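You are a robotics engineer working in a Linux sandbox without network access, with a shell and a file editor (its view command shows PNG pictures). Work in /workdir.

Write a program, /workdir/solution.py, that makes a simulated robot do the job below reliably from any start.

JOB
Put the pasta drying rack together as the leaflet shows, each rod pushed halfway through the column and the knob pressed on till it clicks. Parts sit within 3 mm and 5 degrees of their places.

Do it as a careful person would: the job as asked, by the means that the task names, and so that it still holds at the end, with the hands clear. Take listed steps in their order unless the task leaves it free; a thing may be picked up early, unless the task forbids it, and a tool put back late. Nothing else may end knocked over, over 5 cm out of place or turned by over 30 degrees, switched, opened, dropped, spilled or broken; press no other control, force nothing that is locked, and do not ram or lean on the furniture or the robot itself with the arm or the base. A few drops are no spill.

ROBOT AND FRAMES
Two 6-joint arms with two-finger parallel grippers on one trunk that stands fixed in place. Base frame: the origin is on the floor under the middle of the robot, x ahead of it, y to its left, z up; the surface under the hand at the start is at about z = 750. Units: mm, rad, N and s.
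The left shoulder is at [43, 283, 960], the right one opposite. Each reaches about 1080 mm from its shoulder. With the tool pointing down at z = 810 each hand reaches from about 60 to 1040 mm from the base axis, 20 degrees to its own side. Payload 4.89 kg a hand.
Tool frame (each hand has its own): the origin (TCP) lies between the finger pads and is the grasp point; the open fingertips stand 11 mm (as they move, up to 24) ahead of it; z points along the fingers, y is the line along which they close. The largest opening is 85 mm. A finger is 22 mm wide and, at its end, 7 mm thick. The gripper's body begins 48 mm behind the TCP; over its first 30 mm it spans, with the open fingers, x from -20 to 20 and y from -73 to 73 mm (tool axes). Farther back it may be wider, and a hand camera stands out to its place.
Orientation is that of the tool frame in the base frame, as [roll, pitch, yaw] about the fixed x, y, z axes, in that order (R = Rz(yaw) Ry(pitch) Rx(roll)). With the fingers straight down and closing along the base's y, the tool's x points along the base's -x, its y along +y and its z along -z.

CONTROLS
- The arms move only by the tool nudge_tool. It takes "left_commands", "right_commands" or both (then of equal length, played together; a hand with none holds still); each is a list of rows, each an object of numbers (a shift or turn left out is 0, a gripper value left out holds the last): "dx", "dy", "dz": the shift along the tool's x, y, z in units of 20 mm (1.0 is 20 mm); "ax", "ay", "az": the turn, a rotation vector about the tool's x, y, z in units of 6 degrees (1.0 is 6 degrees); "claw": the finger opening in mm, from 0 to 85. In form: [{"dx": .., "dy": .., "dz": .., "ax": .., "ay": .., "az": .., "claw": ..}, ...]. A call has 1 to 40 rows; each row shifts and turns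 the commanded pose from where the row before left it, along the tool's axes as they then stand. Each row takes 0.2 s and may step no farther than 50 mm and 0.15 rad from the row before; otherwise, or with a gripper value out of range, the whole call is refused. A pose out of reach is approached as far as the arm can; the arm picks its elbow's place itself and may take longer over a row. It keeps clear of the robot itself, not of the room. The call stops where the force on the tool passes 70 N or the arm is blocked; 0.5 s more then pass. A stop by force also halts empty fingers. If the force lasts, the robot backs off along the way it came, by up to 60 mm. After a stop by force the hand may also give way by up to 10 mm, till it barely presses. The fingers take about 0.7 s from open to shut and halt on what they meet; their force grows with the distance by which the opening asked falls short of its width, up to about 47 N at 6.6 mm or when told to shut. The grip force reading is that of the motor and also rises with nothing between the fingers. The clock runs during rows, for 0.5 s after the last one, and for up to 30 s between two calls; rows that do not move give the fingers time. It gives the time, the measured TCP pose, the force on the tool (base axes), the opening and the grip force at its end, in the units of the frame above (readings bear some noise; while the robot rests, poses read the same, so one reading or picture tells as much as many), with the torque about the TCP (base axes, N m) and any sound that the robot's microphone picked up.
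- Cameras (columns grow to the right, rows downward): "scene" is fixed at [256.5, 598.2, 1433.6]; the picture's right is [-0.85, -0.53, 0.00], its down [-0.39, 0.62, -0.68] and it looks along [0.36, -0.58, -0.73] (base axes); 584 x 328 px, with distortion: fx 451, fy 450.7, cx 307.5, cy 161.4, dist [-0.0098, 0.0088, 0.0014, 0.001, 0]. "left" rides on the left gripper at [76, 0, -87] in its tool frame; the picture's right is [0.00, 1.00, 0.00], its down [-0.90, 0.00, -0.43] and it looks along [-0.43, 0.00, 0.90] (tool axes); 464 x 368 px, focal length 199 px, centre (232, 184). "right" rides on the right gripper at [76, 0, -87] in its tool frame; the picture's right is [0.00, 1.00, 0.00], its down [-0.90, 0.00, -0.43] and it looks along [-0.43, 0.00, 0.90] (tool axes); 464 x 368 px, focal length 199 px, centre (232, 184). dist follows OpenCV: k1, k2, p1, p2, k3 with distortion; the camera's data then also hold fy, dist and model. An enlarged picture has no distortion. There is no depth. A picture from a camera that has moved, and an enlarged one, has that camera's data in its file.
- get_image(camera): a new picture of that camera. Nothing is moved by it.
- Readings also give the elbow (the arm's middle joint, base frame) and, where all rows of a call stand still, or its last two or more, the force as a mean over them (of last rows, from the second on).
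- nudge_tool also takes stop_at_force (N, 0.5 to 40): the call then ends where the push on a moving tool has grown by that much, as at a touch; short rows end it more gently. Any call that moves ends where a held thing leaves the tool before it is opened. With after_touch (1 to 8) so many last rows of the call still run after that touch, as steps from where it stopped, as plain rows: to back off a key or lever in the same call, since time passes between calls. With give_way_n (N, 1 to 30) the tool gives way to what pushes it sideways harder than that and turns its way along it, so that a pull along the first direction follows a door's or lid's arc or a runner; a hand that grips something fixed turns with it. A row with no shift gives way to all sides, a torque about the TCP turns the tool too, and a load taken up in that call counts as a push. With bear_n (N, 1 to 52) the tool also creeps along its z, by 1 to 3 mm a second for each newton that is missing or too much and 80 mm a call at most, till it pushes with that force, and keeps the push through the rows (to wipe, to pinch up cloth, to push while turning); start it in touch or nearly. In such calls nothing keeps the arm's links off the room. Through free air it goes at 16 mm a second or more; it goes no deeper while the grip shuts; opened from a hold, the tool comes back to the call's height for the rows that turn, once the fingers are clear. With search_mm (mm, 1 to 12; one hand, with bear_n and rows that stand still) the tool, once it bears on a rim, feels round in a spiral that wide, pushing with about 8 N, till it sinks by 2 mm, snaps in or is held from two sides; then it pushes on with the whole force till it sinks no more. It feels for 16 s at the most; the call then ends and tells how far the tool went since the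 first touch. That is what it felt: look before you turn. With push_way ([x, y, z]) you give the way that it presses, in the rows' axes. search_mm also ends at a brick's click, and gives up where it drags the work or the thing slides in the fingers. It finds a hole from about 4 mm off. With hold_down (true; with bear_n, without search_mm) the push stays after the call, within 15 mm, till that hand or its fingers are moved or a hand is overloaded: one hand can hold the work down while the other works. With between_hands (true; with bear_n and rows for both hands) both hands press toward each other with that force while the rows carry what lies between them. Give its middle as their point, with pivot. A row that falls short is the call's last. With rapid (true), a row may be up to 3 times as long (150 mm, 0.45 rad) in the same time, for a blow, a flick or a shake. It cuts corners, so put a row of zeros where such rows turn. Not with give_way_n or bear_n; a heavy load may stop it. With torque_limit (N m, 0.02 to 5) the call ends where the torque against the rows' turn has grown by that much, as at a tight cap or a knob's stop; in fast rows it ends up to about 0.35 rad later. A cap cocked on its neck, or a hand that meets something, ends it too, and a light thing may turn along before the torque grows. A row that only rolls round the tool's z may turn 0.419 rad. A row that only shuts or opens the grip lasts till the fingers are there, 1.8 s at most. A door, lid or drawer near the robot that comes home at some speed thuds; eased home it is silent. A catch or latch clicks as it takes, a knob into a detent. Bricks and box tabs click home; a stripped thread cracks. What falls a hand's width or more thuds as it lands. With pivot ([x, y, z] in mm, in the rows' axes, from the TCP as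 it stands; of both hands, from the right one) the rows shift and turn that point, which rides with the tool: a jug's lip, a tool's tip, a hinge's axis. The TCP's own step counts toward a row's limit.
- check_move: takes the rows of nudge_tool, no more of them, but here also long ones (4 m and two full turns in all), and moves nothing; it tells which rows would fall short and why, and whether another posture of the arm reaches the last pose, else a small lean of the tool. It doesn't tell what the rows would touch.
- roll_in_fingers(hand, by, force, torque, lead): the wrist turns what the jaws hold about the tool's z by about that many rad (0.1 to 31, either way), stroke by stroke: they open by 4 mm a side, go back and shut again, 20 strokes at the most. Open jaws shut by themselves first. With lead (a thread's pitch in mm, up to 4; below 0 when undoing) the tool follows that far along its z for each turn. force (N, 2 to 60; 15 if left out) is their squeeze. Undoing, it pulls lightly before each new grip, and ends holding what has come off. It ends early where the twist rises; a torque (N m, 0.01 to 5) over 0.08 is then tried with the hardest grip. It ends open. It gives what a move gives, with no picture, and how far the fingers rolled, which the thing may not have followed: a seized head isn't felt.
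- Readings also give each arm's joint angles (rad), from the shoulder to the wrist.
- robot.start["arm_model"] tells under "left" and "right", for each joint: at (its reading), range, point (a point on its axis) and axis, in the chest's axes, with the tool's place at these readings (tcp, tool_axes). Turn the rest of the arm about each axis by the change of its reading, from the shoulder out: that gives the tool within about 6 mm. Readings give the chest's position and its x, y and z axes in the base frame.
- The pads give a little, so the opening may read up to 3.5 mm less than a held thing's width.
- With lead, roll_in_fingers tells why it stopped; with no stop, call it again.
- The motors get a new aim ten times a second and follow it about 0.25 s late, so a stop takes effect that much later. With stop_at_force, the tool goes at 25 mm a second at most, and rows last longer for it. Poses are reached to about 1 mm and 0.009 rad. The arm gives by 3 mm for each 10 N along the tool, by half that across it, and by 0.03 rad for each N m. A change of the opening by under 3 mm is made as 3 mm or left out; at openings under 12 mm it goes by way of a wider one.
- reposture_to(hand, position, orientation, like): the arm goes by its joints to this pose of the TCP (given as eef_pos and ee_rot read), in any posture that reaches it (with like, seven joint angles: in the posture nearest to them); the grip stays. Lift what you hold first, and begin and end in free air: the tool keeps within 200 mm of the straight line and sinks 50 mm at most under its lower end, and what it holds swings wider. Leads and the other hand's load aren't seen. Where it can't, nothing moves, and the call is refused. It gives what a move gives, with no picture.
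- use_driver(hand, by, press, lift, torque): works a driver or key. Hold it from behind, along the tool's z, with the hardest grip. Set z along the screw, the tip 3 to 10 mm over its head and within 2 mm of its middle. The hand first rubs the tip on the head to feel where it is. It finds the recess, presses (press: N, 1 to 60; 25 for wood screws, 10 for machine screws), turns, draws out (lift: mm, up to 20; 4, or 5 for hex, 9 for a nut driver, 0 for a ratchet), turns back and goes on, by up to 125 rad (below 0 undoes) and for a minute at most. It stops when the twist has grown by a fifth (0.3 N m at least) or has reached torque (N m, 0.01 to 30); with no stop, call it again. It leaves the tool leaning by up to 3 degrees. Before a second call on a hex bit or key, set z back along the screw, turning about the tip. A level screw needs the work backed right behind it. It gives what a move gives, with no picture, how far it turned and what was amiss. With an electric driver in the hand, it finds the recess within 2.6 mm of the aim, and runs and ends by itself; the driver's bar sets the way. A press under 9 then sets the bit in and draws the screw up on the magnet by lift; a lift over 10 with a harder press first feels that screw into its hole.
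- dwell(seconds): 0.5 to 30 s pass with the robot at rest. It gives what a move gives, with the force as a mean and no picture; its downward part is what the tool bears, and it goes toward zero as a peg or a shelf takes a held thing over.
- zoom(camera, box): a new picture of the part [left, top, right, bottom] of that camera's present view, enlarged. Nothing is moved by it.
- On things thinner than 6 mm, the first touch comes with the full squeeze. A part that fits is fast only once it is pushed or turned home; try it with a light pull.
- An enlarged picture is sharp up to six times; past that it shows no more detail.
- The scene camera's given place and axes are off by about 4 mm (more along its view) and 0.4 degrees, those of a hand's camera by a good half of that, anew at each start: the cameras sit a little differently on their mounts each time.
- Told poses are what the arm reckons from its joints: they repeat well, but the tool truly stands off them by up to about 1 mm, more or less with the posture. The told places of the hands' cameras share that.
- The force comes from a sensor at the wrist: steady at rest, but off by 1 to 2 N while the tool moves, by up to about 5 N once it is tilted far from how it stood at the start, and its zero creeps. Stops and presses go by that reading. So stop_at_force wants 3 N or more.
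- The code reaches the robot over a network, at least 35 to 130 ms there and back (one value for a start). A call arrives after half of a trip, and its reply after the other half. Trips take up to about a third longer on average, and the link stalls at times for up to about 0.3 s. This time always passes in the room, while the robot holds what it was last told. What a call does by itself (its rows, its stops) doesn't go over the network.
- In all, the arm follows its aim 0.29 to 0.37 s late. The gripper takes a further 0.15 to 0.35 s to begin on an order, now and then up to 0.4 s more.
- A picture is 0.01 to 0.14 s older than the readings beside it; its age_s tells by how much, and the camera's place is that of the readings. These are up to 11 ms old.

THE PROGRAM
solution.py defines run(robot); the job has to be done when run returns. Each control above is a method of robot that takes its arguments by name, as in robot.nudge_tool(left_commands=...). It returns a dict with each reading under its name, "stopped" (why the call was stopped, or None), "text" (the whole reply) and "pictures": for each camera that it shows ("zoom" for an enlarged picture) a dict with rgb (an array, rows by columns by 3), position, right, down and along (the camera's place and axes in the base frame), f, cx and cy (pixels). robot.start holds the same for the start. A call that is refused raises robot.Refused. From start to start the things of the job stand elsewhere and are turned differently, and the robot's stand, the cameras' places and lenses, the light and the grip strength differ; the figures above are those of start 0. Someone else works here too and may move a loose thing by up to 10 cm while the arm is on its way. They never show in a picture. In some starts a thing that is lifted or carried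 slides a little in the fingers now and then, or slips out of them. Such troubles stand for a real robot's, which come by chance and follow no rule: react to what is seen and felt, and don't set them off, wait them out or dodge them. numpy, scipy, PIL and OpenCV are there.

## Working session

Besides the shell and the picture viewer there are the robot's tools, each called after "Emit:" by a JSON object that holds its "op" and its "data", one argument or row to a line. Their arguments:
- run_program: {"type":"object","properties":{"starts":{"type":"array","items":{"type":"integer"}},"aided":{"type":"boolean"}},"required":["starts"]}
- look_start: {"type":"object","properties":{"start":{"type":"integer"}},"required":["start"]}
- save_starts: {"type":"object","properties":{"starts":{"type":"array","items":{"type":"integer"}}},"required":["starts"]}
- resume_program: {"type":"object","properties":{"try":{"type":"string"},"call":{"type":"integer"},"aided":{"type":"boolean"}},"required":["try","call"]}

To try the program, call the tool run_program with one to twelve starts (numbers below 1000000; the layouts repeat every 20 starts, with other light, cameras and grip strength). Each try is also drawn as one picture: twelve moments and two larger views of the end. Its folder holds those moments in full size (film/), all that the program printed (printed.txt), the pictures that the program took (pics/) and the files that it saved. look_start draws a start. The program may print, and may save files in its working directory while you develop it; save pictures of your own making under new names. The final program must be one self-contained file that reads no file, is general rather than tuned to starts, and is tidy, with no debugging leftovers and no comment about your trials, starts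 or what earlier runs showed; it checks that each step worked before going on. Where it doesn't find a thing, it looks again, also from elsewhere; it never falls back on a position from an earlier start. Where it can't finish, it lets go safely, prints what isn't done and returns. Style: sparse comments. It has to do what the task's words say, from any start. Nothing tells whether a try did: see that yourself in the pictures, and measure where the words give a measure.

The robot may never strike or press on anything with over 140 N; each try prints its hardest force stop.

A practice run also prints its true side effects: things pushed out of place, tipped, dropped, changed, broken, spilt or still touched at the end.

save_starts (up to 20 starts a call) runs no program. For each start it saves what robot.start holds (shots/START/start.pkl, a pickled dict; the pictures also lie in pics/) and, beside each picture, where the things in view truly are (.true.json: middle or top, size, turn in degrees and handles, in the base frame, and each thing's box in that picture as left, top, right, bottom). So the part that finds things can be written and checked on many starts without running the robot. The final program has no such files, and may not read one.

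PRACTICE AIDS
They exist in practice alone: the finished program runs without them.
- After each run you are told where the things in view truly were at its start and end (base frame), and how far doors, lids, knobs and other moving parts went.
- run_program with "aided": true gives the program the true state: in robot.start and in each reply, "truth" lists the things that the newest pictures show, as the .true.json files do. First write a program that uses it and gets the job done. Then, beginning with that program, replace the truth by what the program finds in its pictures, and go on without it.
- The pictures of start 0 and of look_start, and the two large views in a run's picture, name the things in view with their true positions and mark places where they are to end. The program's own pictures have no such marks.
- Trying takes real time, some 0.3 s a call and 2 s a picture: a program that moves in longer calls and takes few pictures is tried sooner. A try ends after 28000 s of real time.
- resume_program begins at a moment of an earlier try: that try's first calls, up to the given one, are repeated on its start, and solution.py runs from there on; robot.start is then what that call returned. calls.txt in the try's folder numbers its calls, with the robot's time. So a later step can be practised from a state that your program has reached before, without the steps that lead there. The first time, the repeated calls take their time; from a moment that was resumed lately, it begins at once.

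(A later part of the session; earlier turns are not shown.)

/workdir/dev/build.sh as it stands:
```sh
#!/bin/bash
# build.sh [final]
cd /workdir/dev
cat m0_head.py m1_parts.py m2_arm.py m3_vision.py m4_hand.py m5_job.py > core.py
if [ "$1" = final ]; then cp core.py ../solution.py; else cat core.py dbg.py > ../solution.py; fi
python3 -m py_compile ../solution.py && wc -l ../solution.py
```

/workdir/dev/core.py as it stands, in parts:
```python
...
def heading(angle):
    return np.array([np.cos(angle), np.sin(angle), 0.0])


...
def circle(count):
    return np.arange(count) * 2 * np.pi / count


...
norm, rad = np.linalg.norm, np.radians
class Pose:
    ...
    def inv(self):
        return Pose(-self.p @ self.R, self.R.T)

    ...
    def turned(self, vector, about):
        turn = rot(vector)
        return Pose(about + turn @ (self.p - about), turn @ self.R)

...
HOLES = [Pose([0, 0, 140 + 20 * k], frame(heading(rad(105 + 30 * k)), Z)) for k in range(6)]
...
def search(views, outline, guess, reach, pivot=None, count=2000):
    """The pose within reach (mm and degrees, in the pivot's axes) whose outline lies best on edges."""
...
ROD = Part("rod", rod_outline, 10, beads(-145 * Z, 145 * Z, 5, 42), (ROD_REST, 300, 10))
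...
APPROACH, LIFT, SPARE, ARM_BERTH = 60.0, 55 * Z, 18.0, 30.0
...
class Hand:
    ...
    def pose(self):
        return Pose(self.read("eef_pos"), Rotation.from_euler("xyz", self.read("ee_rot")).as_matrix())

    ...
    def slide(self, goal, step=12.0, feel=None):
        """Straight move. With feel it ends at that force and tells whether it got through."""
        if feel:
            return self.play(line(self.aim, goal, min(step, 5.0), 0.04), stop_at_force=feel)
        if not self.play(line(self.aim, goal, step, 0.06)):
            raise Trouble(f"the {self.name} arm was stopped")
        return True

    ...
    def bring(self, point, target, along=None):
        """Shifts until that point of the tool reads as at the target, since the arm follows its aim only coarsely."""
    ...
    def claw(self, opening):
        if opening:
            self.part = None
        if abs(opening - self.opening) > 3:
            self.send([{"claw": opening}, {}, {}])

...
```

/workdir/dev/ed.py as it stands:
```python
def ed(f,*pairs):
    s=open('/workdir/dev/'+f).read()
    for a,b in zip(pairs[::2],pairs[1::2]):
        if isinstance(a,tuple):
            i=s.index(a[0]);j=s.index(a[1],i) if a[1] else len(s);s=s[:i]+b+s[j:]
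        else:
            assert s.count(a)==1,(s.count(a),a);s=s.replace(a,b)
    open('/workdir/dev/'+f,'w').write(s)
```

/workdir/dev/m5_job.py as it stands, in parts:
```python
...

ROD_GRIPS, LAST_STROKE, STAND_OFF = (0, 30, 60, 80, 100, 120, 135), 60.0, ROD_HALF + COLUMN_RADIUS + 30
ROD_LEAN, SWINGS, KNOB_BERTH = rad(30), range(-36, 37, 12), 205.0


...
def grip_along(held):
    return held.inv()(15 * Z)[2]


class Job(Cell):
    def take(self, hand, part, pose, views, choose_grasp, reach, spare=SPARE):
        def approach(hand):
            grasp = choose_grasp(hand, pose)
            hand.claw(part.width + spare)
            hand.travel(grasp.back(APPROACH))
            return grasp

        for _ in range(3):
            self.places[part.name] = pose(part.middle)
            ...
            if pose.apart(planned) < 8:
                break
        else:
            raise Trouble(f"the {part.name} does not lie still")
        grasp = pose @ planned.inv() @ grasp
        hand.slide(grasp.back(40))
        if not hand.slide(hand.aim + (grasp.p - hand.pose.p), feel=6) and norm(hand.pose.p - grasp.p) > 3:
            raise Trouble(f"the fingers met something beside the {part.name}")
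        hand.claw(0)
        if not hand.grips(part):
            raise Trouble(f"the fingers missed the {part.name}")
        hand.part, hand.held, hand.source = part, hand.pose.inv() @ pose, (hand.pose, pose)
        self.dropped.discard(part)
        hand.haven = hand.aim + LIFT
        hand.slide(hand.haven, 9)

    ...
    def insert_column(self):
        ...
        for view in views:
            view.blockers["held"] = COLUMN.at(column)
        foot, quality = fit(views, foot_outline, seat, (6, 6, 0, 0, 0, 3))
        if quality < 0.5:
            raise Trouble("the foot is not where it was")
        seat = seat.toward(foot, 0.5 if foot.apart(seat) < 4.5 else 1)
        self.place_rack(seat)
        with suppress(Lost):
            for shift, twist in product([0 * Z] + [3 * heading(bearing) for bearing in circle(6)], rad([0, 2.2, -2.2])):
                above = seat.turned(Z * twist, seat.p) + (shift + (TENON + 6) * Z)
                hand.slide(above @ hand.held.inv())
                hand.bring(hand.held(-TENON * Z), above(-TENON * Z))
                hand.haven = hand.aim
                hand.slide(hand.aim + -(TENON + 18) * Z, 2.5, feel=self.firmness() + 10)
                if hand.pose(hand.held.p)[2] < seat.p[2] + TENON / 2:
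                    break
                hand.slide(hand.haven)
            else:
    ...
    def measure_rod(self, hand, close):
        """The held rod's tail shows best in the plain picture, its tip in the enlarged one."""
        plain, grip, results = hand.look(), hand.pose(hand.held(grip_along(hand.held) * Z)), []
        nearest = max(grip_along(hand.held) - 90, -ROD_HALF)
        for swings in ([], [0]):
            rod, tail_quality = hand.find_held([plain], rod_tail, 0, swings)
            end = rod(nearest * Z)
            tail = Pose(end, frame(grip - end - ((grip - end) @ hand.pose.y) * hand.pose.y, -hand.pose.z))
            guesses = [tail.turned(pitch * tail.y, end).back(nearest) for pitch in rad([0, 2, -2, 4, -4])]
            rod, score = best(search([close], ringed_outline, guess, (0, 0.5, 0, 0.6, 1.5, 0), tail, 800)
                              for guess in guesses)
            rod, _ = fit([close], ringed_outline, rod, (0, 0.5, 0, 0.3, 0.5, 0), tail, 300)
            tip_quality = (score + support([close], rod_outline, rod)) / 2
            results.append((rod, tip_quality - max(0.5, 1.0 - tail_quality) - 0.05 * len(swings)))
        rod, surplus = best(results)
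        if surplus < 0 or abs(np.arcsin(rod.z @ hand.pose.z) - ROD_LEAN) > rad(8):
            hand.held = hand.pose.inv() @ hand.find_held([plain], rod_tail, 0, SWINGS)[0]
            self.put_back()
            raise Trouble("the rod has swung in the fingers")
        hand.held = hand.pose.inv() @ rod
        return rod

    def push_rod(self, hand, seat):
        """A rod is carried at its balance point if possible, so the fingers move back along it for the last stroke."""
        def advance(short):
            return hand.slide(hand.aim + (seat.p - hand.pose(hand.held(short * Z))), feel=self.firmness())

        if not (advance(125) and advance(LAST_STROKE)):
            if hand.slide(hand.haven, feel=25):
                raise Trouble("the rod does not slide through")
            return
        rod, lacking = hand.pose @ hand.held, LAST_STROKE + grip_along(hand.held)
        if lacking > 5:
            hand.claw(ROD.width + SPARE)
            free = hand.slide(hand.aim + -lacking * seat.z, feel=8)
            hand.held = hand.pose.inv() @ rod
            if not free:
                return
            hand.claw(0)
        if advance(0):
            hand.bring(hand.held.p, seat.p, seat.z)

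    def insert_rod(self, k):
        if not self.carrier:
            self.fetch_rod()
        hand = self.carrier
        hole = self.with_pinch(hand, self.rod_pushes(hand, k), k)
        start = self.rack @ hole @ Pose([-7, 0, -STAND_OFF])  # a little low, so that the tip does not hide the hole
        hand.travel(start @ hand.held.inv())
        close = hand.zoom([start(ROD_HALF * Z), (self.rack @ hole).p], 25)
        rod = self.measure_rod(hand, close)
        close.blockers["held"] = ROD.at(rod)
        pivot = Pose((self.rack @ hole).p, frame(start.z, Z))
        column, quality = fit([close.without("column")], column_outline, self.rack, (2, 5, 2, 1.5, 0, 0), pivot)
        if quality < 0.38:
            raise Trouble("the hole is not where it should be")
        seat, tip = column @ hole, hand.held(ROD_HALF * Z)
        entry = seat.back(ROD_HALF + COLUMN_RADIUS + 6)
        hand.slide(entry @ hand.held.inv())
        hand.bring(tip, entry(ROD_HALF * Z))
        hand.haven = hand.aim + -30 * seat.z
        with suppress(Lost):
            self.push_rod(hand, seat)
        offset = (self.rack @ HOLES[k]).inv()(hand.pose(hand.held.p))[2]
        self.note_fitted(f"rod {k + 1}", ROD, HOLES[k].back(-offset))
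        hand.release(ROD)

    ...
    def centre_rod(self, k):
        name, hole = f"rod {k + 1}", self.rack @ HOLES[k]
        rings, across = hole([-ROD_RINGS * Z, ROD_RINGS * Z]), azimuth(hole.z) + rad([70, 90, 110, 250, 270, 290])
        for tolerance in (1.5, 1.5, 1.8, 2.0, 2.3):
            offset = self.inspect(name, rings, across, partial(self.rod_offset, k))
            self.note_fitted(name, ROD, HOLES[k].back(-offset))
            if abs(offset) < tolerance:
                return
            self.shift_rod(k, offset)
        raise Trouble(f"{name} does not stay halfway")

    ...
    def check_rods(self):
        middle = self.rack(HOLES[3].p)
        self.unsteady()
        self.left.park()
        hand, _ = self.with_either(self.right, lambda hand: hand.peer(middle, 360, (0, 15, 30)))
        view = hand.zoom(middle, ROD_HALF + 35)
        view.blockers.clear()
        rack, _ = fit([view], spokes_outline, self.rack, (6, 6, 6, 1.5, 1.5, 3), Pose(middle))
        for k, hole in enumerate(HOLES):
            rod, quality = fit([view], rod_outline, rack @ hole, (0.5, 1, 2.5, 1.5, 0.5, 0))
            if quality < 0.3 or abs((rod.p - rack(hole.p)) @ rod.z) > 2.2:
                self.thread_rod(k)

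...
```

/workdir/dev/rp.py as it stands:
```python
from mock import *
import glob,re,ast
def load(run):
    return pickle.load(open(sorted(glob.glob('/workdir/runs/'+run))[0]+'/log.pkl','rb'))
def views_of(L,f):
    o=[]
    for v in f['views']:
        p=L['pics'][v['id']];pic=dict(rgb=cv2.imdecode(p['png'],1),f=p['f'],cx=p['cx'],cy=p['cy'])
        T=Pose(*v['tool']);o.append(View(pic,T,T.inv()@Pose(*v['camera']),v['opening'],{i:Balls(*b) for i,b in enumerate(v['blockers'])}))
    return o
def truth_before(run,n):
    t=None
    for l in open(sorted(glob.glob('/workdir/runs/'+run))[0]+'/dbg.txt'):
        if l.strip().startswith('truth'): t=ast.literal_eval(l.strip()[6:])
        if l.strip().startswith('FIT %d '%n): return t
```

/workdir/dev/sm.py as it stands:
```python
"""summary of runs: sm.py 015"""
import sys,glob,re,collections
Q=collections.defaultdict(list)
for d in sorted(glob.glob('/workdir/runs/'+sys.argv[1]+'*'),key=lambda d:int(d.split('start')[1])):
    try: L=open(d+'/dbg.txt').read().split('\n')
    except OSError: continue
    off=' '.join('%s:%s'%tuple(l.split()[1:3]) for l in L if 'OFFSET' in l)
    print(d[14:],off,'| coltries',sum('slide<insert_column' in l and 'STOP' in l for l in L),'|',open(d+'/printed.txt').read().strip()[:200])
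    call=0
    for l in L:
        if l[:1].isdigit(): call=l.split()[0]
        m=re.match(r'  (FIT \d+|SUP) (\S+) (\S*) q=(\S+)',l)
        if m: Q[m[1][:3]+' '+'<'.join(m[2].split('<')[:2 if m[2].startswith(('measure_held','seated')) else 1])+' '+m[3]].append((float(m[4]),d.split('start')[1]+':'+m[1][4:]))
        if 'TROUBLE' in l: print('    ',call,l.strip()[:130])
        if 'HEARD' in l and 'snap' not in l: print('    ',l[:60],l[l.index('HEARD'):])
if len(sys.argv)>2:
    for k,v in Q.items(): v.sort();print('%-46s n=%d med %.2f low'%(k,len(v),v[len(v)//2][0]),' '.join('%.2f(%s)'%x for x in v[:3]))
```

```bash
cd /workdir/dev; python3 - <<'EOF'
from ed import ed
ed('m5_job.py',
'''ROD_LEAN, SWINGS, KNOB_BERTH = rad(30), range(-36, 37, 12), 205.0
''','''ROD_LEAN, ROD_DROOP, SWINGS, KNOB_BERTH = rad(30), rad(2.1), range(-36, 37, 12), 205.0
''',
'''class Job(Cell):
''','''def regrip(hand, hole, offset):
    """Shuts the fingers on a rod in its hole and lifts its heavier end, since a drooping rod wedges."""
    hand.claw(0)
    if abs(offset) > 12:
        hand.slide(hand.aim.turned(ROD_DROOP * np.sign(offset) * np.cross(hole.z, Z), hole.p), feel=15)


class Job(Cell):
''',
'''            hand.held = hand.pose.inv() @ rod
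            if not free:
                return
            hand.claw(0)
''','''            if free:
                regrip(hand, seat, -LAST_STROKE)
            hand.held = hand.pose.inv() @ rod
            if not free:
                return
''',
'''        hand.claw(0)
        target = hand.pose.p - offset * planned.z
''','''        regrip(hand, self.rack @ HOLES[k], offset)
        target = hand.pose.p - offset * planned.z
''',
'''            for shift, twist in product([0 * Z] + [3 * heading(bearing) for bearing in circle(6)], rad([0, 2.2, -2.2])):
''','''            for shift, twist in COLUMN_TRIES:
''',
'''ROD_GRIPS, LAST''','''COLUMN_TRIES = sorted(product([0 * Z] + [3 * heading(bearing) for bearing in circle(6)], rad([0, 2.2, -2.2])),
                      key=lambda change: 2 * change[0].any() + change[1].any())
ROD_GRIPS, LAST''')
ed('m5_job.py',('        rod, lacking = hand.pose @ hand.held','    def insert_rod'),
'''        rod, lacking, free = hand.pose @ hand.held, LAST_STROKE + grip_along(hand.held), True
        if lacking > 5:
            hand.claw(ROD.width + SPARE)
            free = hand.slide(hand.aim + -lacking * seat.z, feel=8)
            if free:
                regrip(hand, seat, -LAST_STROKE)
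            hand.held = hand.pose.inv() @ rod
        if free and advance(0):
            hand.bring(hand.held.p, seat.p, seat.z)

''')
EOF
./build.sh; cat /workdir/runs/0{16,17,18,19,20,21,24}_*/dbg.txt | grep OFFSET | grep true | python3 -c "
import sys,numpy as np
R=[(int(l.split()[1]),float(l.split()[2]),float(l.split()[4])) for l in sys.stdin if 'None' not in l]
R=np.array(R);R=R[abs(R[:,1])<6];e=R[:,1]-R[:,2];print(len(R),e.std(),np.sort(abs(e))[-8:]);print(np.polyfit(R[:,1],R[:,2],1))
for k in range(1,7): print(k,e[R[:,0]==k].std().round(2))
"; grep -E "check_rods" /workdir/runs/024_start45/dbg.txt | grep FIT | cut -c1-120
```

```text
1974 ../solution.py
122 0.5751464765583172 [1.  1.  1.1 1.1 1.2 1.5 1.7 2.2]
[ 1.01493862 -0.04108084]
1 0.54
2 0.42
3 0.63
4 0.43
5 0.59
6 0.56
  FIT 140 check_rods<attempt<run spokes q=0.53 d [ 0.  -1.7 -0.3 -0.9 -0.3 -0.4] at [655.3  -5.4 773.7] z [-0.005, 0.015
  FIT 141 check_rods<attempt<run rod q=0.76 d [ 0.1  0.6  1.   0.4 -0.1 -0. ] at [653.8  -4.1 913.7] z [-0.23, -0.973, 0
  FIT 142 check_rods<attempt<run rod q=0.82 d [ 0.  -0.1 -0.1  0.1 -0.  -0. ] at [654.6  -2.8 933.7] z [0.282, -0.959, 0
  FIT 143 check_rods<attempt<run rod q=0.88 d [-0.1 -0.9  0.2  0.9  0.   0. ] at [655.2  -2.1 953.6] z [0.734, -0.679, 0
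  FIT 144 check_rods<attempt<run rod q=0.82 d [-0.1 -0.4 -0.7  1.7 -0.1 -0. ] at [653.8  -1.8 973.6] z [0.978, -0.208, 0
  FIT 145 check_rods<attempt<run rod q=0.74 d [-0.1 -0.  -0.1  2.2 -0.1 -0. ] at [654.1  -2.1 993.6] z [0.948, 0.317, -0
  FIT 146 check_rods<attempt<run rod q=0.81 d [ 0.  -0.   0.1 -0.1  0.  -0. ] at [ 654.2   -1.7 1013.7] z [0.693, 0.721,cat: '/workdir/runs/016_*/dbg.txt': No such file or directory
```

```bash
cd /workdir/dev; python3 - <<'EOF'
from ed import ed
ed('m5_job.py','(1.5, 1.5, 1.8, 2.0, 2.3)','(1.3, 1.3, 1.6, 2.0, 2.3)','(6, 6, 6, 1.5, 1.5, 3), Pose(middle)','(6, 6, 6, 0.5, 0.5, 3), Pose(middle)')
EOF
./build.sh; sed -n '/^def grip_along/,/^class Job/p;/def push_rod/,/def insert_rod/p' m5_job.py
```

```text
1974 ../solution.py
def grip_along(held):
    return held.inv()(15 * Z)[2]


def regrip(hand, hole, offset):
    """Shuts the fingers on a rod in its hole and lifts its heavier end, since a drooping rod wedges."""
    hand.claw(0)
    if abs(offset) > 12:
        hand.slide(hand.aim.turned(ROD_DROOP * np.sign(offset) * np.cross(hole.z, Z), hole.p), feel=15)


class Job(Cell):
    def push_rod(self, hand, seat):
        """A rod is carried at its balance point if possible, so the fingers move back along it for the last stroke."""
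        def advance(short):
            return hand.slide(hand.aim + (seat.p - hand.pose(hand.held(short * Z))), feel=self.firmness())

        if not (advance(125) and advance(LAST_STROKE)):
            if hand.slide(hand.haven, feel=25):
                raise Trouble("the rod does not slide through")
            return
        rod, lacking, free = hand.pose @ hand.held, LAST_STROKE + grip_along(hand.held), True
        if lacking > 5:
            hand.claw(ROD.width + SPARE)
            free = hand.slide(hand.aim + -lacking * seat.z, feel=8)
            if free:
                regrip(hand, seat, -LAST_STROKE)
            hand.held = hand.pose.inv() @ rod
        if free and advance(0):
            hand.bring(hand.held.p, seat.p, seat.z)

    def insert_rod(self, k):
```

Emit:
{"op": "run_program", "data": {
  "starts": [77,78,80,82,83,45],
  "aided": true
}}

```text
start 77: the program ran to its end; ended at 911 s after 388 calls; force stops 0; side effects: none; picture: runs/028_start77/film.png
truly, at the start (base frame, mm): pasta rack foot middle [566.0, -33.0, 762.0], turned -103.0 degrees; rack column middle [548.0, 258.0, 783.0], turned -81.0 degrees; drying rod middle [571.0, -232.0, 775.0], turned -6.0 degrees; drying rod middle [567.0, -271.0, 775.0], turned -6.0 degrees; drying rod middle [563.0, -311.0, 775.0], turned -6.0 degrees; drying rod middle [559.0, -351.0, 775.0], turned -6.0 degrees; drying rod middle [555.0, -391.0, 775.0], turned -6.0 degrees; drying rod middle [551.0, -431.0, 775.0], turned -6.0 degrees; rack knob middle [600.0, 324.0, 774.0], turned -45.0 degrees; column board middle [546.0, 275.0, 762.0], turned -81.0 degrees; rod board middle [561.0, -332.0, 763.0], turned -96.0 degrees; pasta rack leaflet middle [877.0, 46.0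, 883.0], turned -90.0 degrees
truly, at the end (base frame, mm): pasta rack foot middle [566.0, -33.0, 762.0], turned -103.0 degrees; rack column middle [566.0, -33.0, 898.0], turned -104.0 degrees; drying rod middle [567.0, -33.0, 913.0], turned 2.0 degrees; drying rod middle [566.0, -33.0, 933.0], turned 32.0 degrees; drying rod middle [567.0, -33.0, 953.0], turned 61.0 degrees; drying rod middle [567.0, -33.0, 973.0], turned 91.0 degrees; drying rod middle [567.0, -32.0, 993.0], turned 121.0 degrees; drying rod middle [566.0, -32.0, 1013.0], turned 152.0 degrees; rack knob middle [566.0, -33.0, 1051.0], turned 151.0 degrees; rod board middle [561.0, -331.0, 763.0], turned -96.0 degrees; column board middle [546.0, 275.0, 762.0], turned -81.0 degrees

start 78: the program ran to its end; ended at 762 s after 324 calls; force stops 0; side effects: none; picture: runs/028_start78/film.png
truly, at the start (base frame, mm): pasta rack foot middle [770.0, 118.0, 762.0], turned -72.0 degrees; rack column middle [706.0, 334.0, 783.0], turned -84.0 degrees; drying rod middle [719.0, -52.0, 775.0], turned -1.0 degrees; drying rod middle [718.0, -92.0, 775.0], turned -1.0 degrees; drying rod middle [717.0, -132.0, 775.0], turned -1.0 degrees; drying rod middle [717.0, -172.0, 775.0], turned -1.0 degrees; drying rod middle [716.0, -212.0, 775.0], turned -1.0 degrees; drying rod middle [715.0, -252.0, 775.0], turned -1.0 degrees; rack knob middle [715.0, 426.0, 774.0], turned -92.0 degrees; column board middle [705.0, 351.0, 762.0], turned -84.0 degrees; rod board middle [717.0, -152.0, 763.0], turned -91.0 degrees; pasta rack leaflet middle [1001.0, 162.0, 883.0], turned -90.0 degrees
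truly, at the end (base frame, mm): pasta rack foot middle [770.0, 117.0, 762.0], turned -72.0 degrees; rack column middle [770.0, 118.0, 898.0], turned -73.0 degrees; drying rod middle [770.0, 117.0, 913.0], turned 33.0 degrees; drying rod middle [770.0, 117.0, 933.0], turned 62.0 degrees; drying rod middle [770.0, 117.0, 953.0], turned 92.0 degrees; drying rod middle [770.0, 118.0, 973.0], turned 124.0 degrees; drying rod middle [770.0, 117.0, 993.0], turned -27.0 degrees; drying rod middle [770.0, 118.0, 1013.0], turned 3.0 degrees; rack knob middle [770.0, 118.0, 1051.0], turned -139.0 degrees; column board middle [705.0, 352.0, 762.0], turned -84.0 degrees

start 80: the program ran to its end; ended at 857 s after 384 calls; force stops 0; side effects: none; picture: runs/028_start80/film.png
truly, at the start (base frame, mm): pasta rack foot middle [634.0, 82.0, 762.0], turned -14.0 degrees; rack column middle [599.0, 315.0, 783.0], turned -86.0 degrees; drying rod middle [576.0, -80.0, 775.0], turned 1.0 degrees; drying rod middle [576.0, -120.0, 775.0], turned 1.0 degrees; drying rod middle [576.0, -160.0, 775.0], turned 1.0 degrees; drying rod middle [577.0, -200.0, 775.0], turned 1.0 degrees; drying rod middle [577.0, -240.0, 775.0], turned 1.0 degrees; drying rod middle [578.0, -280.0, 775.0], turned 1.0 degrees; rack knob middle [490.0, 251.0, 774.0], turned 173.0 degrees; column board middle [599.0, 332.0, 762.0], turned -86.0 degrees; rod board middle [577.0, -181.0, 763.0], turned -89.0 degrees; pasta rack leaflet middle [901.0, -40.0, 883.0], turned -87.0 degrees
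truly, at the end (base frame, mm): pasta rack foot middle [645.0, 77.0, 762.0], turned -15.0 degrees; rack column middle [645.0, 77.0, 898.0], turned 167.0 degrees; drying rod middle [645.0, 76.0, 913.0], turned 91.0 degrees; drying rod middle [644.0, 79.0, 933.0], turned 122.0 degrees; drying rod middle [645.0, 77.0, 953.0], turned -28.0 degrees; drying rod middle [645.0, 77.0, 973.0], turned 1.0 degrees; drying rod middle [645.0, 78.0, 993.0], turned 31.0 degrees; drying rod middle [645.0, 77.0, 1013.0], turned 61.0 degrees; rack knob middle [645.0, 77.0, 1051.0], turned 157.0 degrees; column board middle [599.0, 332.0, 762.0], turned -86.0 degrees

start 82: the program ran to its end; ended at 822 s after 291 calls; force stops 0; side effects: none; picture: runs/028_start82/film.png
truly, at the start (base frame, mm): pasta rack foot middle [698.0, -68.0, 762.0], turned 58.0 degrees; rack column middle [635.0, 165.0, 783.0], turned -102.0 degrees; drying rod middle [623.0, -313.0, 775.0], turned 2.0 degrees; drying rod middle [624.0, -353.0, 775.0], turned 2.0 degrees; drying rod middle [625.0, -393.0, 775.0], turned 2.0 degrees; drying rod middle [626.0, -433.0, 775.0], turned 2.0 degrees; drying rod middle [628.0, -473.0, 775.0], turned 2.0 degrees; drying rod middle [629.0, -513.0, 775.0], turned 2.0 degrees; rack knob middle [504.0, 252.0, 774.0], turned 62.0 degrees; rod board middle [626.0, -414.0, 763.0], turned -88.0 degrees; column board middle [639.0, 181.0, 762.0], turned -102.0 degrees
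truly, at the end (base frame, mm): pasta rack foot middle [698.0, -68.0, 762.0], turned 58.0 degrees; rack column middle [698.0, -68.0, 898.0], turned -122.0 degrees; drying rod middle [698.0, -68.0, 913.0], turned -17.0 degrees; drying rod middle [698.0, -68.0, 933.0], turned 13.0 degrees; drying rod middle [698.0, -69.0, 953.0], turned 43.0 degrees; drying rod middle [699.0, -68.0, 973.0], turned 73.0 degrees; drying rod middle [698.0, -67.0, 993.0], turned 102.0 degrees; drying rod middle [698.0, -67.0, 1013.0], turned 133.0 degrees; rack knob middle [698.0, -68.0, 1051.0], turned 58.0 degrees; rod board middle [626.0, -414.0, 763.0], turned -88.0 degrees; pasta rack leaflet middle [976.0, -66.0, 883.0], turned -98.0 degrees
Not done: the last check of the rods (no free way for the left arm).

start 83: the program ran to its end; ended at 735 s after 314 calls; force stops 0; side effects: none; picture: runs/028_start83/film.png
truly, at the start (base frame, mm): pasta rack foot middle [469.0, 187.0, 762.0], turned 79.0 degrees; rack column middle [526.0, 380.0, 783.0], turned -96.0 degrees; drying rod middle [576.0, -94.0, 775.0], turned -13.0 degrees; drying rod middle [568.0, -133.0, 775.0], turned -13.0 degrees; drying rod middle [559.0, -172.0, 775.0], turned -13.0 degrees; drying rod middle [550.0, -211.0, 775.0], turned -13.0 degrees; drying rod middle [542.0, -250.0, 775.0], turned -13.0 degrees; drying rod middle [533.0, -289.0, 775.0], turned -13.0 degrees; rack knob middle [419.0, 450.0, 774.0], turned 35.0 degrees; rod board middle [555.0, -192.0, 763.0], turned -103.0 degrees; column board middle [529.0, 397.0, 762.0], turned -96.0 degrees; pasta rack leaflet middle [871.0, 101.0, 883.0], turned -91.0 degrees
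truly, at the end (base frame, mm): pasta rack foot middle [468.0, 187.0, 762.0], turned 79.0 degrees; rack column middle [468.0, 187.0, 898.0], turned -99.0 degrees; drying rod middle [468.0, 186.0, 913.0], turned 6.0 degrees; drying rod middle [468.0, 187.0, 933.0], turned 35.0 degrees; drying rod middle [468.0, 186.0, 953.0], turned 65.0 degrees; drying rod middle [468.0, 187.0, 973.0], turned 95.0 degrees; drying rod middle [468.0, 187.0, 993.0], turned 125.0 degrees; drying rod middle [469.0, 187.0, 1013.0], turned 155.0 degrees; rack knob middle [468.0, 187.0, 1051.0], turned 49.0 degrees; column board middle [529.0, 397.0, 762.0], turned -96.0 degrees; rod board middle [555.0, -191.0, 763.0], turned -103.0 degrees

start 45: the program ran to its end; ended at 662 s after 285 calls; force stops 0; side effects: none; picture: runs/028_start45/film.png
truly, at the start (base frame, mm): pasta rack foot middle [647.0, -9.0, 762.0], turned -26.0 degrees; rack column middle [728.0, 262.0, 783.0], turned -92.0 degrees; drying rod middle [715.0, -210.0, 775.0], turned 2.0 degrees; drying rod middle [716.0, -250.0, 775.0], turned 2.0 degrees; drying rod middle [718.0, -290.0, 775.0], turned 2.0 degrees; drying rod middle [720.0, -330.0, 775.0], turned 2.0 degrees; drying rod middle [722.0, -370.0, 775.0], turned 2.0 degrees; drying rod middle [723.0, -410.0, 775.0], turned 2.0 degrees; rack knob middle [645.0, 323.0, 774.0], turned -117.0 degrees; rod board middle [719.0, -310.0, 763.0], turned -88.0 degrees; column board middle [729.0, 279.0, 762.0], turned -92.0 degrees
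truly, at the end (base frame, mm): pasta rack foot middle [647.0, -9.0, 762.0], turned -26.0 degrees; rack column middle [646.0, -9.0, 898.0], turned 154.0 degrees; drying rod middle [646.0, -10.0, 913.0], turned 78.0 degrees; drying rod middle [646.0, -8.0, 933.0], turned 109.0 degrees; drying rod middle [646.0, -8.0, 953.0], turned 139.0 degrees; drying rod middle [647.0, -9.0, 973.0], turned -11.0 degrees; drying rod middle [646.0, -9.0, 993.0], turned 19.0 degrees; drying rod middle [647.0, -9.0, 1013.0], turned 49.0 degrees; rack knob middle [646.0, -9.0, 1051.0], turned -122.0 degrees; rod board middle [719.0, -309.0, 763.0], turned -88.0 degrees
```

```bash
cd /workdir/dev; python3 sm.py 028 2>&1 | cut -c1-230; f() { sed -e 's/stopped in row \([0-9]*\).*/r\1/' -e 's/  */ /g' -e 's/Fo \[[^]]*\]//' | cut -c1-140; }; grep -v truth /workdir/runs/028_start82/dbg.txt | tail -32 | f | head -22
```

```text
028_start45 1:1.1 2:-1.0 3:0.0 4:1.5 4:-0.1 5:-0.8 6:0.3 | coltries 1 | 
     190 TROUBLE ('the rod has swung in the fingers',) measure_rod<insert_rod<thread_rod
028_start77 1:0.2 2:-0.9 3:-2.1 3:-0.0 4:-0.8 5:-0.3 6:0.2 | coltries 1 | 
     117 TROUBLE ('the rod has swung in the fingers',) measure_rod<insert_rod<thread_rod
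     264 TROUBLE ('the fingers missed the knob',) take<mount_knob<fit_knob
     280 TROUBLE ('the knob has slipped out of the fingers',) check_grip<travel<mount_knob
     294 TROUBLE ('the knob has slipped out of the fingers',) check_grip<travel<mount_knob
     306 TROUBLE ('the fingers missed the knob',) take<mount_knob<fit_knob
     325 TROUBLE ('the knob has slipped out of the fingers',) check_grip<travel<set_down
     359 t=838 L travel<set_down<rest_knob n=33 [686.3, 508.2, 88 HEARD thud
     359 TROUBLE ('the knob has slipped out of the fingers',) check_grip<travel<set_down
028_start78 1:1.5 1:-0.6 2:-1.2 3:-2.6 3:-0.4 4:0.1 5:-1.5 5:-0.3 6:0.3 | coltries 0 | 
     253 t=595 R travel<insert_rod<thread_rod n=26 [649.9, -68.1, HEARD thud
     253 TROUBLE ('the rod has slipped out of the fingers',) check_grip<travel<insert_rod
028_start80 1:2.6 1:0.9 2:-1.0 3:2.3 3:-0.1 4:2.4 4:0.0 5:-3.4 5:0.1 6:0.3 | coltries 8 | 
     159 TROUBLE ('the rod has swung in the fingers',) measure_rod<insert_rod<thread_rod
     184 TROUBLE ('the rod does not slide through',) push_rod<insert_rod<thread_rod
028_start82 1:-0.0 2:0.0 3:-0.7 4:0.4 5:1.1 6:0.9 | coltries 1 | Not done: the last check of the rods (no free way for the left arm).
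     114 TROUBLE ('the rod has slipped out of the fingers',) check_grip<travel<insert_rod
     265 TROUBLE ('no free way for the left arm',) route<travel<park
     266 TROUBLE ('no free way for the left arm',) route<travel<park
     266 TROUBLE ('no free way for the left arm',) route<travel<park
     268 TROUBLE ('no free way for the left arm',) route<travel<peer
     268 TROUBLE ('no free way for the left arm',) route<travel<peer
     268 TROUBLE ('no free way for the left arm',) route<travel<park
     268 TROUBLE ('no free way for the left arm',) route<travel<peer
     268 TROUBLE ('no free way for the left arm',) route<travel<peer
     268 TROUBLE ('no free way for the left arm',) route<travel<park
     268 TROUBLE ('no free way for the left arm',) route<travel<peer
     268 TROUBLE ('no free way for the left arm',) route<travel<peer
     268 TROUBLE ('no free way for the left arm',) route<travel<park
     271 TROUBLE ('no free way for the left arm',) route<travel<peer
     273 TROUBLE ('no free way for the left arm',) route<travel<peer
     273 TROUBLE ('no free way for the left arm',) route<travel<park
     273 TROUBLE ('no free way for the left arm',) route<travel<peer
     273 TROUBLE ('no free way for the left arm',) route<travel<peer
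     273 TROUBLE ('no free way for the left arm',) route<travel<park
     276 TROUBLE ('no free way for the left arm',) route<travel<peer
     278 TROUBLE ('no free way for the left arm',) route<travel<peer
     278 TROUBLE ('no free way for the left arm',) route<travel<park
     278 TROUBLE ('no free way for the left arm',) route<travel<peer
     278 TROUBLE ('no free way for the left arm',) route<travel<peer
     278 TROUBLE ('no free way for the left arm',) route<travel<park
     278 TROUBLE ('the foot is nowhere to be seen',) locate<find_rack<attempt
     278 TROUBLE ('no free way for the left arm',) route<travel<park
     278 TROUBLE ('no free way for the left arm',) route<travel<peer
     278 TROUBLE ('no free way for the left arm',) route<travel<peer
     278 TROUBLE ('no free way for the left arm',) route<travel<park
     278 TROUBLE ('no free way for the left arm',) route<travel<peer
     278 TROUBLE ('no free way for the left arm',) route<travel<peer
     278 TROUBLE ('no free way for the left arm',) route<travel<park
     278 TROUBLE ('no free way for the left arm',) route<travel<peer
     278 TROUBLE ('no free way for the left arm',) route<travel<peer
     278 TROUBLE ('no free way for the left arm',) route<travel<park
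     281 TROUBLE ('no free way for the left arm',) route<travel<peer
     283 TROUBLE ('no free way for the left arm',) route<travel<peer
     283 TROUBLE ('no free way for the left arm',) route<travel<park
     283 TROUBLE ('no free way for the left arm',) route<travel<peer
     283 TROUBLE ('no free way for the left arm',) route<travel<peer
     283 TROUBLE ('no free way for the left arm',) route<travel<park
     283 TROUBLE ('no free way for the left arm',) route<travel<peer
     283 TROUBLE ('no free way for the left arm',) route<travel<peer
     283 TROUBLE ('no free way for the left arm',) route<travel<park
     283 TROUBLE ('no free way for the left arm',) route<travel<peer
     283 TROUBLE ('no free way for the left arm',) route<travel<peer
     283 TROUBLE ('no free way for the left arm',) route<travel<park
     286 TROUBLE ('no free way for the left arm',) route<travel<peer
     288 TROUBLE ('no free way for the left arm',) route<travel<peer
     288 TROUBLE ('no free way for the left arm',) route<travel<park
     288 TROUBLE ('no free way for the left arm',) route<travel<peer
     288 TROUBLE ('no free way for the left arm',) route<travel<peer
     288 TROUBLE ('no free way for the left arm',) route<travel<park
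     288 TROUBLE ('the foot is nowhere to be seen',) locate<find_rack<attempt
     288 TROUBLE ('no free way for the left arm',) route<travel<park
     288 TROUBLE ('no free way for the left arm',) route<travel<peer
     288 TROUBLE ('no free way for the left arm',) route<travel<peer
     288 TROUBLE ('no free way for the left arm',) route<travel<park
     288 TROUBLE ('no free way for the left arm',) route<travel<peer
     288 TROUBLE ('no free way for the left arm',) route<travel<peer
     288 TROUBLE ('no free way for the left arm',) route<travel<park
     288 TROUBLE ('no free way for the left arm',) route<travel<peer
     288 TROUBLE ('no free way for the left arm',) route<travel<peer
     288 TROUBLE ('no free way for the left arm',) route<travel<park
     289 TROUBLE ('no free way for the left arm',) route<travel<park
     289 TROUBLE ('no free way for the left arm',) route<travel<park
028_start83 1:-0.4 2:-0.1 3:-0.6 4:2.5 4:-0.5 5:3.0 5:-0.2 6:-1.7 6:-0.7 | coltries 1 | 
     191 TROUBLE ('the rod has slipped out of the fingers',) check_grip<travel<insert_rod
 TROUBLE ('no free way for the left arm',) route<travel<peer
 TROUBLE ('no free way for the left arm',) route<travel<peer
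 TROUBLE ('no free way for the left arm',) route<travel<park
284 t=766 R travel<peer<locate n=25 [755.2, -643.0, 1096.4] F [-0.3, 0.1, 0.0] w 85.3 
 SPOT 285 foot []
286 t=769 R travel<peer<locate n=10 [592.0, -643.0, 1090.8] F [0.0, -0.5, 0.7] w 85.3 
 SPOT 287 foot []
 TROUBLE ('no free way for the left arm',) route<travel<peer
288 t=778 R travel<park<locate n=25 [480.8, -478.5, 1080.1] F [0.1, -0.8, -0.9] w 85.3 
 TROUBLE ('no free way for the left arm',) route<travel<peer
 TROUBLE ('no free way for the left arm',) route<travel<park
 TROUBLE ('no free way for the left arm',) route<travel<peer
 TROUBLE ('no free way for the left arm',) route<travel<peer
 TROUBLE ('no free way for the left arm',) route<travel<park
 TROUBLE ('the foot is nowhere to be seen',) locate<find_rack<attempt
 TROUBLE ('no free way for the left arm',) route<travel<park
 TROUBLE ('no free way for the left arm',) route<travel<peer
 TROUBLE ('no free way for the left arm',) route<travel<peer
 TROUBLE ('no free way for the left arm',) route<travel<park
 TROUBLE ('no free way for the left arm',) route<travel<peer
 TROUBLE ('no free way for the left arm',) route<travel<peer
 TROUBLE ('no free way for the left arm',) route<travel<park
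```

```bash
cd /workdir/dev; f() { sed -e 's/stopped in row \([0-9]*\)/r\1/' -e 's/  */ /g' -e 's/Fo \[[^]]*\]//' | cut -c1-170; }; grep -v truth /workdir/runs/028_start82/dbg.txt | grep -m1 -B12 'no free way' | f; cat mock.py | head -40; python3 - <<'EOF'
from rp import *
L=load('028_start82')
for m in L['moves']:
    if m['call']>255 and m['hand']=='left': print(m['call'],m['left_joint angles'],m['left_ee_rot'])
EOF
```

```text
 FIT 98 mount_knob<fit_knob<attempt column q=0.72 d [-0.1 0. -0.3 0. 0. 0. ] at [698.6 -67.3 773.7] z [-0.0, -0.0, 1.0]
255 t=574 L slide<mount_knob<fit_knob n=4 [701.8, -75.7, 1091.1] F [0.6, 0.1, 1.0] w 31.3 
256 t=576 L slide<mount_knob<fit_knob n=16 [701.7, -75.9, 1088.7] F [0.4, 0.0, 0.4] w 31.3 STOP r7 (left hand): the force on the tool changed by as much as was asked; the
257 t=577 L slide<mount_knob<fit_knob n=4 [701.6, -75.7, 1105.0] F [0.1, 0.3, 0.5] w 31.3 
258 t=579 L slide<mount_knob<fit_knob n=4 [700.7, -72.7, 1090.8] F [0.8, -0.2, 0.5] w 31.3 
259 t=582 L slide<mount_knob<fit_knob n=16 [700.4, -72.1, 1080.9] F [0.0, 0.5, 3.4] w 31.3 STOP r12 (left hand): the force on the tool changed by as much as was asked; th
260 t=584 L slide<press_home<mount_knob n=4 [700.4, -72.5, 1080.2] F [-0.2, 0.9, 7.3] w 31.3 
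261 t=585 L slide<press_home<mount_knob n=4 [700.1, -72.3, 1080.1] F [0.3, 0.6, 13.5] w 31.3 
262 t=586 L slide<press_home<mount_knob n=4 [699.8, -73.1, 1078.6] F [0.8, 0.1, 16.0] w 31.3 HEARD snap
263 t=588 L slide<press_home<mount_knob n=5 [700.3, -72.7, 1078.7] F [0.4, 0.7, -1.5] w 31.3 
264 t=590 L claw<release<mount_knob n=3 [700.5, -72.7, 1079.8] F [-0.2, 0.1, 1.2] w 50.0 
265 t=592 L slide<release<mount_knob n=8 [700.1, -73.3, 1140.0] F [-0.2, 0.3, 0.1] w 50.0 
 TROUBLE ('no free way for the left arm',) route<travel<park
"""kinematic mock: no physics, no pictures"""
import pickle,json,time,sys
exec(open('/workdir/dev/core.py').read())
np.set_printoptions(suppress=True,linewidth=190,precision=2)
def layout(s):
    th={}
    for ss in (s,s+20):
      for c in('scene','left','right'):
        for x in json.load(open(f'/workdir/shots/{ss}/pics/000_{c}.true.json'))['things']: th.setdefault(x['name'],{})[tuple(x['centre'])]=x
    return {k:list(v.values()) for k,v in th.items()}
class Mock:
    class Refused(Exception): pass
    def __init__(s,n=0):
        s.start=pickle.load(open(f'/workdir/shots/{n}/start.pkl','rb'));s.l=dict(s.start);s.arms={h:Arm(h,s.start) for h in('left','right')};s.rows=0
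    def nudge_tool(s,**k):
        h='left' if 'left_commands' in k else 'right';l=s.l=dict(s.l)
        P=Pose(l[h+'_eef_pos'],Rotation.from_euler('xyz',l[h+'_ee_rot']).as_matrix())
        assert 1<=len(k[h+'_commands'])<=40
        for r in k[h+'_commands']:
            v=np.array([r.get(n,0) for n in('dx','dy','dz','ax','ay','az')])*np.r_[20,20,20,rad([6,6,6])]
            assert norm(v[:3])<=50 and norm(v[3:])<=.15,v
            P=P.nudged(v);s.rows+=1
            if 'claw' in r: l[h+'_grip_width']=r['claw'] or s.width(h,P)
        l[h+'_eef_pos']=P.p;l[h+'_ee_rot']=Rotation.from_matrix(P.R).as_euler('xyz')
        q=s.arms[h].solve(P);assert q is not None,'unreachable';l[h+'_joint angles']=np.insert(q,2,0)
        return l
def leaflet_into(job,c,yaw):
    job.leaflet=Pose([*c[:2],TABLE],rot(Z*yaw))@Pose([-92,0,0])
    sheet = job.leaflet @ Pose(LEAFLET_SLOPE / 2, frame(LEAFLET_SLOPE, X))
    job.things["leaflet"] = Box(sheet, [6, LEAFLET_HALF + 6, norm(LEAFLET_SLOPE) / 2 + 3])
    job.things["leaflet base"] = Box(job.leaflet @ Pose(97 * X), [100, LEAFLET_HALF + 6, 4])
256 [0.496, 0.852, 0.0, 0.483, 1.332, 1.581, -0.654] [3.136, -0.011, 1.991]
257 [0.496, 0.876, 0.0, 0.394, 1.267, 1.581, -0.654] [3.134, -0.011, 1.991]
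258 [0.492, 0.841, 0.0, 0.499, 1.335, 1.581, -0.656] [3.134, -0.011, 1.991]
259 [0.492, 0.831, 0.0, 0.543, 1.368, 1.583, -0.658] [3.134, -0.011, 1.991]
260 [0.492, 0.831, 0.0, 0.546, 1.372, 1.585, -0.656] [3.133, -0.012, 1.991]
261 [0.494, 0.829, 0.0, 0.55, 1.374, 1.587, -0.656] [3.131, -0.013, 1.992]
262 [0.494, 0.834, 0.0, 0.541, 1.367, 1.585, -0.656] [3.136, -0.014, 1.991]
263 [0.492, 0.836, 0.0, 0.538, 1.363, 1.58, -0.658] [3.14, -0.014, 1.991]
264 [0.492, 0.836, 0.0, 0.532, 1.36, 1.58, -0.658] [-3.141, -0.014, 1.991]
265 [0.492, 1.018, 0.0, 0.019, 1.03, 1.58, -0.656] [3.14, -0.011, 1.993]
```

```bash
cd /workdir/dev; python3 - <<'EOF'
import re
on=False
for l in open('/workdir/runs/028_start77/dbg.txt'):
    if l.startswith('260 '): on=True
    if l.startswith('361 '): break
    if not on: continue
    if 'truth' in l:
        m=re.search(r"\('knob'[^)]*\)",l);t=m.group(0) if m else None;continue
    if re.search('peer|SPOT|approach|back_out',l): continue
    l=re.sub(r' +',' ',l.strip());l=re.sub(r'stopped in row (\d+).*?(HEARD.*)?$',r'r\1 \2',l);l=re.sub(r' (d|Fo) \[[^]]*\]','',l)
    if 'FIT' in l:
        if 'find_held' in l or 'find_knob' in l: continue
        if prev: l+=' '+str(t)
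        else: prev=True;continue
    prev=False
    print(l[:150])
EOF
```

```text
Traceback (most recent call last):
  File "<stdin>", line 13, in <module>
NameError: name 'prev' is not defined
```

```bash
cd /workdir/dev; cat > seg.py <<'EOF'
import re,sys
run,a,b=sys.argv[1],int(sys.argv[2]),int(sys.argv[3]);what=sys.argv[4];skip=sys.argv[5] if len(sys.argv)>5 else 'zzz'
n=0;t=None
for l in open('/workdir/runs/%s/dbg.txt'%run):
    if l[0].isdigit(): n=int(l.split()[0])
    if 'truth' in l:
        t=' '.join(re.findall(r"\('%s', ([^)]*)\)"%what,l)[:1]);continue
    if not a<=n<=b or re.search(skip,l): continue
    l=re.sub(r' +',' ',l.strip());l=re.sub(r'stopped in row (\d+).*?(HEARD.*)?$',r'r\1 \2',l);l=re.sub(r' (d|Fo) \[[^]]*\]','',l)
    print(l[:130],('| '+str(t)) if 'FIT' in l else '')
EOF
python3 seg.py 028_start77 259 360 knob 'peer|SPOT|approach|back_out|find_held|find_knob|n=4 |TROUBLE'
```

```text
FIT 109 take<mount_knob<fit_knob knob q=0.98 at [600.7 324.9 778.5] z [0.0, 0.0, 1.0] | 600, 324, 774, -45, 0
FIT 110 take<mount_knob<fit_knob knob q=0.97 at [600.8 325. 778.9] z [0.0, 0.0, 1.0] | 600, 324, 774, -45, 0
263 t=616 L slide<take<mount_knob n=11 [600.9, 325.7, 787.1] F [-0.2, -0.7, -1.4] w 50.4 
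264 t=619 L claw<take<mount_knob n=3 [600.9, 325.7, 787.2] F [-0.5, -0.8, -1.6] w 0.0 
FIT 112 take<mount_knob<fit_knob knob q=0.99 at [651.3 318.4 778.2] z [0.0, 0.0, 1.0] | 651, 318, 774, -46, 0
FIT 113 take<mount_knob<fit_knob knob q=0.98 at [651.3 318.6 778.6] z [0.0, 0.0, 1.0] | 651, 318, 774, -46, 0
277 t=645 L slide<take<mount_knob n=11 [651.0, 318.5, 786.6] F [-0.2, -1.3, -0.6] w 50.0 
278 t=647 L claw<take<mount_knob n=3 [651.0, 318.5, 786.8] F [-0.7, -1.0, -0.5] w 31.6 
279 t=650 L slide<take<mount_knob n=9 [651.0, 318.5, 842.3] F [-0.6, -0.4, -2.1] w 31.6 
280 t=652 L travel<mount_knob<fit_knob n=26 [646.3, 281.2, 900.5] F [-0.7, -1.1, -1.1] w 0.0 STOP r5  
FIT 115 take<mount_knob<fit_knob knob q=0.61 at [650.2 357.3 773.7] z [-0.0, 0.0, 1.0] | 650, 355, 776, 12, 113
FIT 116 take<mount_knob<fit_knob knob q=0.56 at [649.9 356.2 774. ] z [0.0, 0.0, 1.0] | 650, 355, 776, 12, 113
291 t=676 L slide<take<mount_knob n=11 [649.8, 357.3, 783.1] F [-1.0, -0.6, -1.1] w 50.4 
292 t=678 L claw<take<mount_knob n=3 [649.7, 357.3, 783.3] F [-1.4, -0.6, -0.7] w 32.0 
293 t=680 L slide<take<mount_knob n=9 [649.5, 357.3, 838.5] F [-0.7, -0.5, -2.0] w 32.0 
294 t=683 L travel<mount_knob<fit_knob n=28 [678.7, 329.1, 909.1] F [-0.8, -0.6, -1.6] w 0.0 STOP r6  
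FIT 118 take<mount_knob<fit_knob knob q=0.55 at [668. 329.3 774.6] z [0.0, 0.0, 1.0] | 668, 331, 774, 3, 90
FIT 119 take<mount_knob<fit_knob knob q=0.67 at [668.2 329. 774.1] z [0.0, 0.0, 1.0] | 668, 331, 774, 3, 90
305 t=704 L slide<take<mount_knob n=11 [667.9, 329.7, 782.9] F [-1.2, -0.1, -0.3] w 50.4 
306 t=706 L claw<take<mount_knob n=3 [667.9, 329.8, 782.9] F [-1.1, 0.1, 0.0] w 36.8 
FIT 120 study_foot<locate<find_rack foot q=0.72 at [565.7 -31. 774. ] z [-0.0, 0.0, 1.0] | 662, 333, 774, 1, 79
FIT 122 take<ready_knob<mount_knob knob q=0.80 at [662.4 330.3 774.1] z [0.109, -0.979, 0.174] | 662, 333, 774, 1, 79
FIT 123 take<ready_knob<mount_knob knob q=0.88 at [662.4 330.7 773.5] z [0.109, -0.979, 0.174] | 662, 333, 774, 1, 79
321 t=742 L slide<take<ready_knob n=10 [663.2, 321.3, 784.7] F [0.7, -2.3, -0.9] w 50.0 
322 t=744 L claw<take<ready_knob n=3 [663.3, 321.2, 784.7] F [0.5, -1.8, -0.9] w 31.6 
323 t=746 L slide<take<ready_knob n=9 [663.0, 321.6, 839.4] F [0.7, -1.6, -0.7] w 31.6 
325 t=751 L travel<set_down<rest_knob n=29 [598.5, 402.3, 891.5] F [-0.3, 0.0, -1.4] w 0.0 STOP r13  
FIT 129 take<ready_knob<mount_knob knob q=0.88 at [622.1 431.2 763.8] z [0.0, -0.0, -1.0] | 622, 431, 766, 4, 180
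FIT 130 take<ready_knob<mount_knob knob q=0.98 at [622.1 431.2 763.8] z [0.0, -0.0, -1.0] | 622, 431, 766, 4, 180
336 t=778 L slide<take<ready_knob n=11 [627.8, 443.5, 774.6] F [-2.2, 1.5, -2.0] w 50.4 
337 t=780 L claw<take<ready_knob n=3 [627.8, 443.5, 774.7] F [-2.1, 1.4, -1.8] w 31.6 
338 t=783 L slide<take<ready_knob n=9 [627.4, 443.3, 829.7] F [-2.3, 0.7, -2.1] w 31.6 
340 t=791 L travel<set_down<rest_knob n=31 [671.1, 501.9, 833.2] F [0.6, -2.0, -0.6] w 31.6 
341 t=794 L slide<set_down<rest_knob n=10 [671.7, 502.1, 793.3] F [1.5, -2.3, -1.0] w 31.6 
342 t=797 L slide<set_down<rest_knob n=9 [671.9, 502.2, 777.6] F [0.9, -1.6, -0.9] w 31.6 
343 t=799 L claw<release<set_down n=3 [671.8, 502.0, 776.6] F [0.6, -1.6, -0.9] w 50.0 
344 t=801 L slide<release<set_down n=7 [639.1, 469.8, 815.1] F [1.1, -1.6, -1.2] w 50.0 
FIT 136 take<ready_knob<mount_knob knob q=0.73 at [679.3 512.3 766.4] z [0.679, 0.713, 0.174] | 677, 510, 766, -53, 77
FIT 137 take<ready_knob<mount_knob knob q=0.84 at [679.3 512.3 766.3] z [0.679, 0.713, 0.174] | 677, 510, 766, -53, 77
355 t=829 L slide<take<ready_knob n=11 [685.6, 518.1, 776.8] F [-1.5, 0.7, -1.4] w 50.0 
356 t=831 L claw<take<ready_knob n=3 [685.6, 518.1, 776.9] F [-1.6, 0.5, -1.1] w 31.2 
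357 t=834 L slide<take<ready_knob n=9 [685.5, 517.8, 831.1] F [-2.2, 0.4, -2.0] w 31.2 
359 t=838 L travel<set_down<rest_knob n=33 [686.3, 508.2, 884.8] F [-1.8, -0.5, -1.5] w 0.0 STOP r9 HEARD thud 
```

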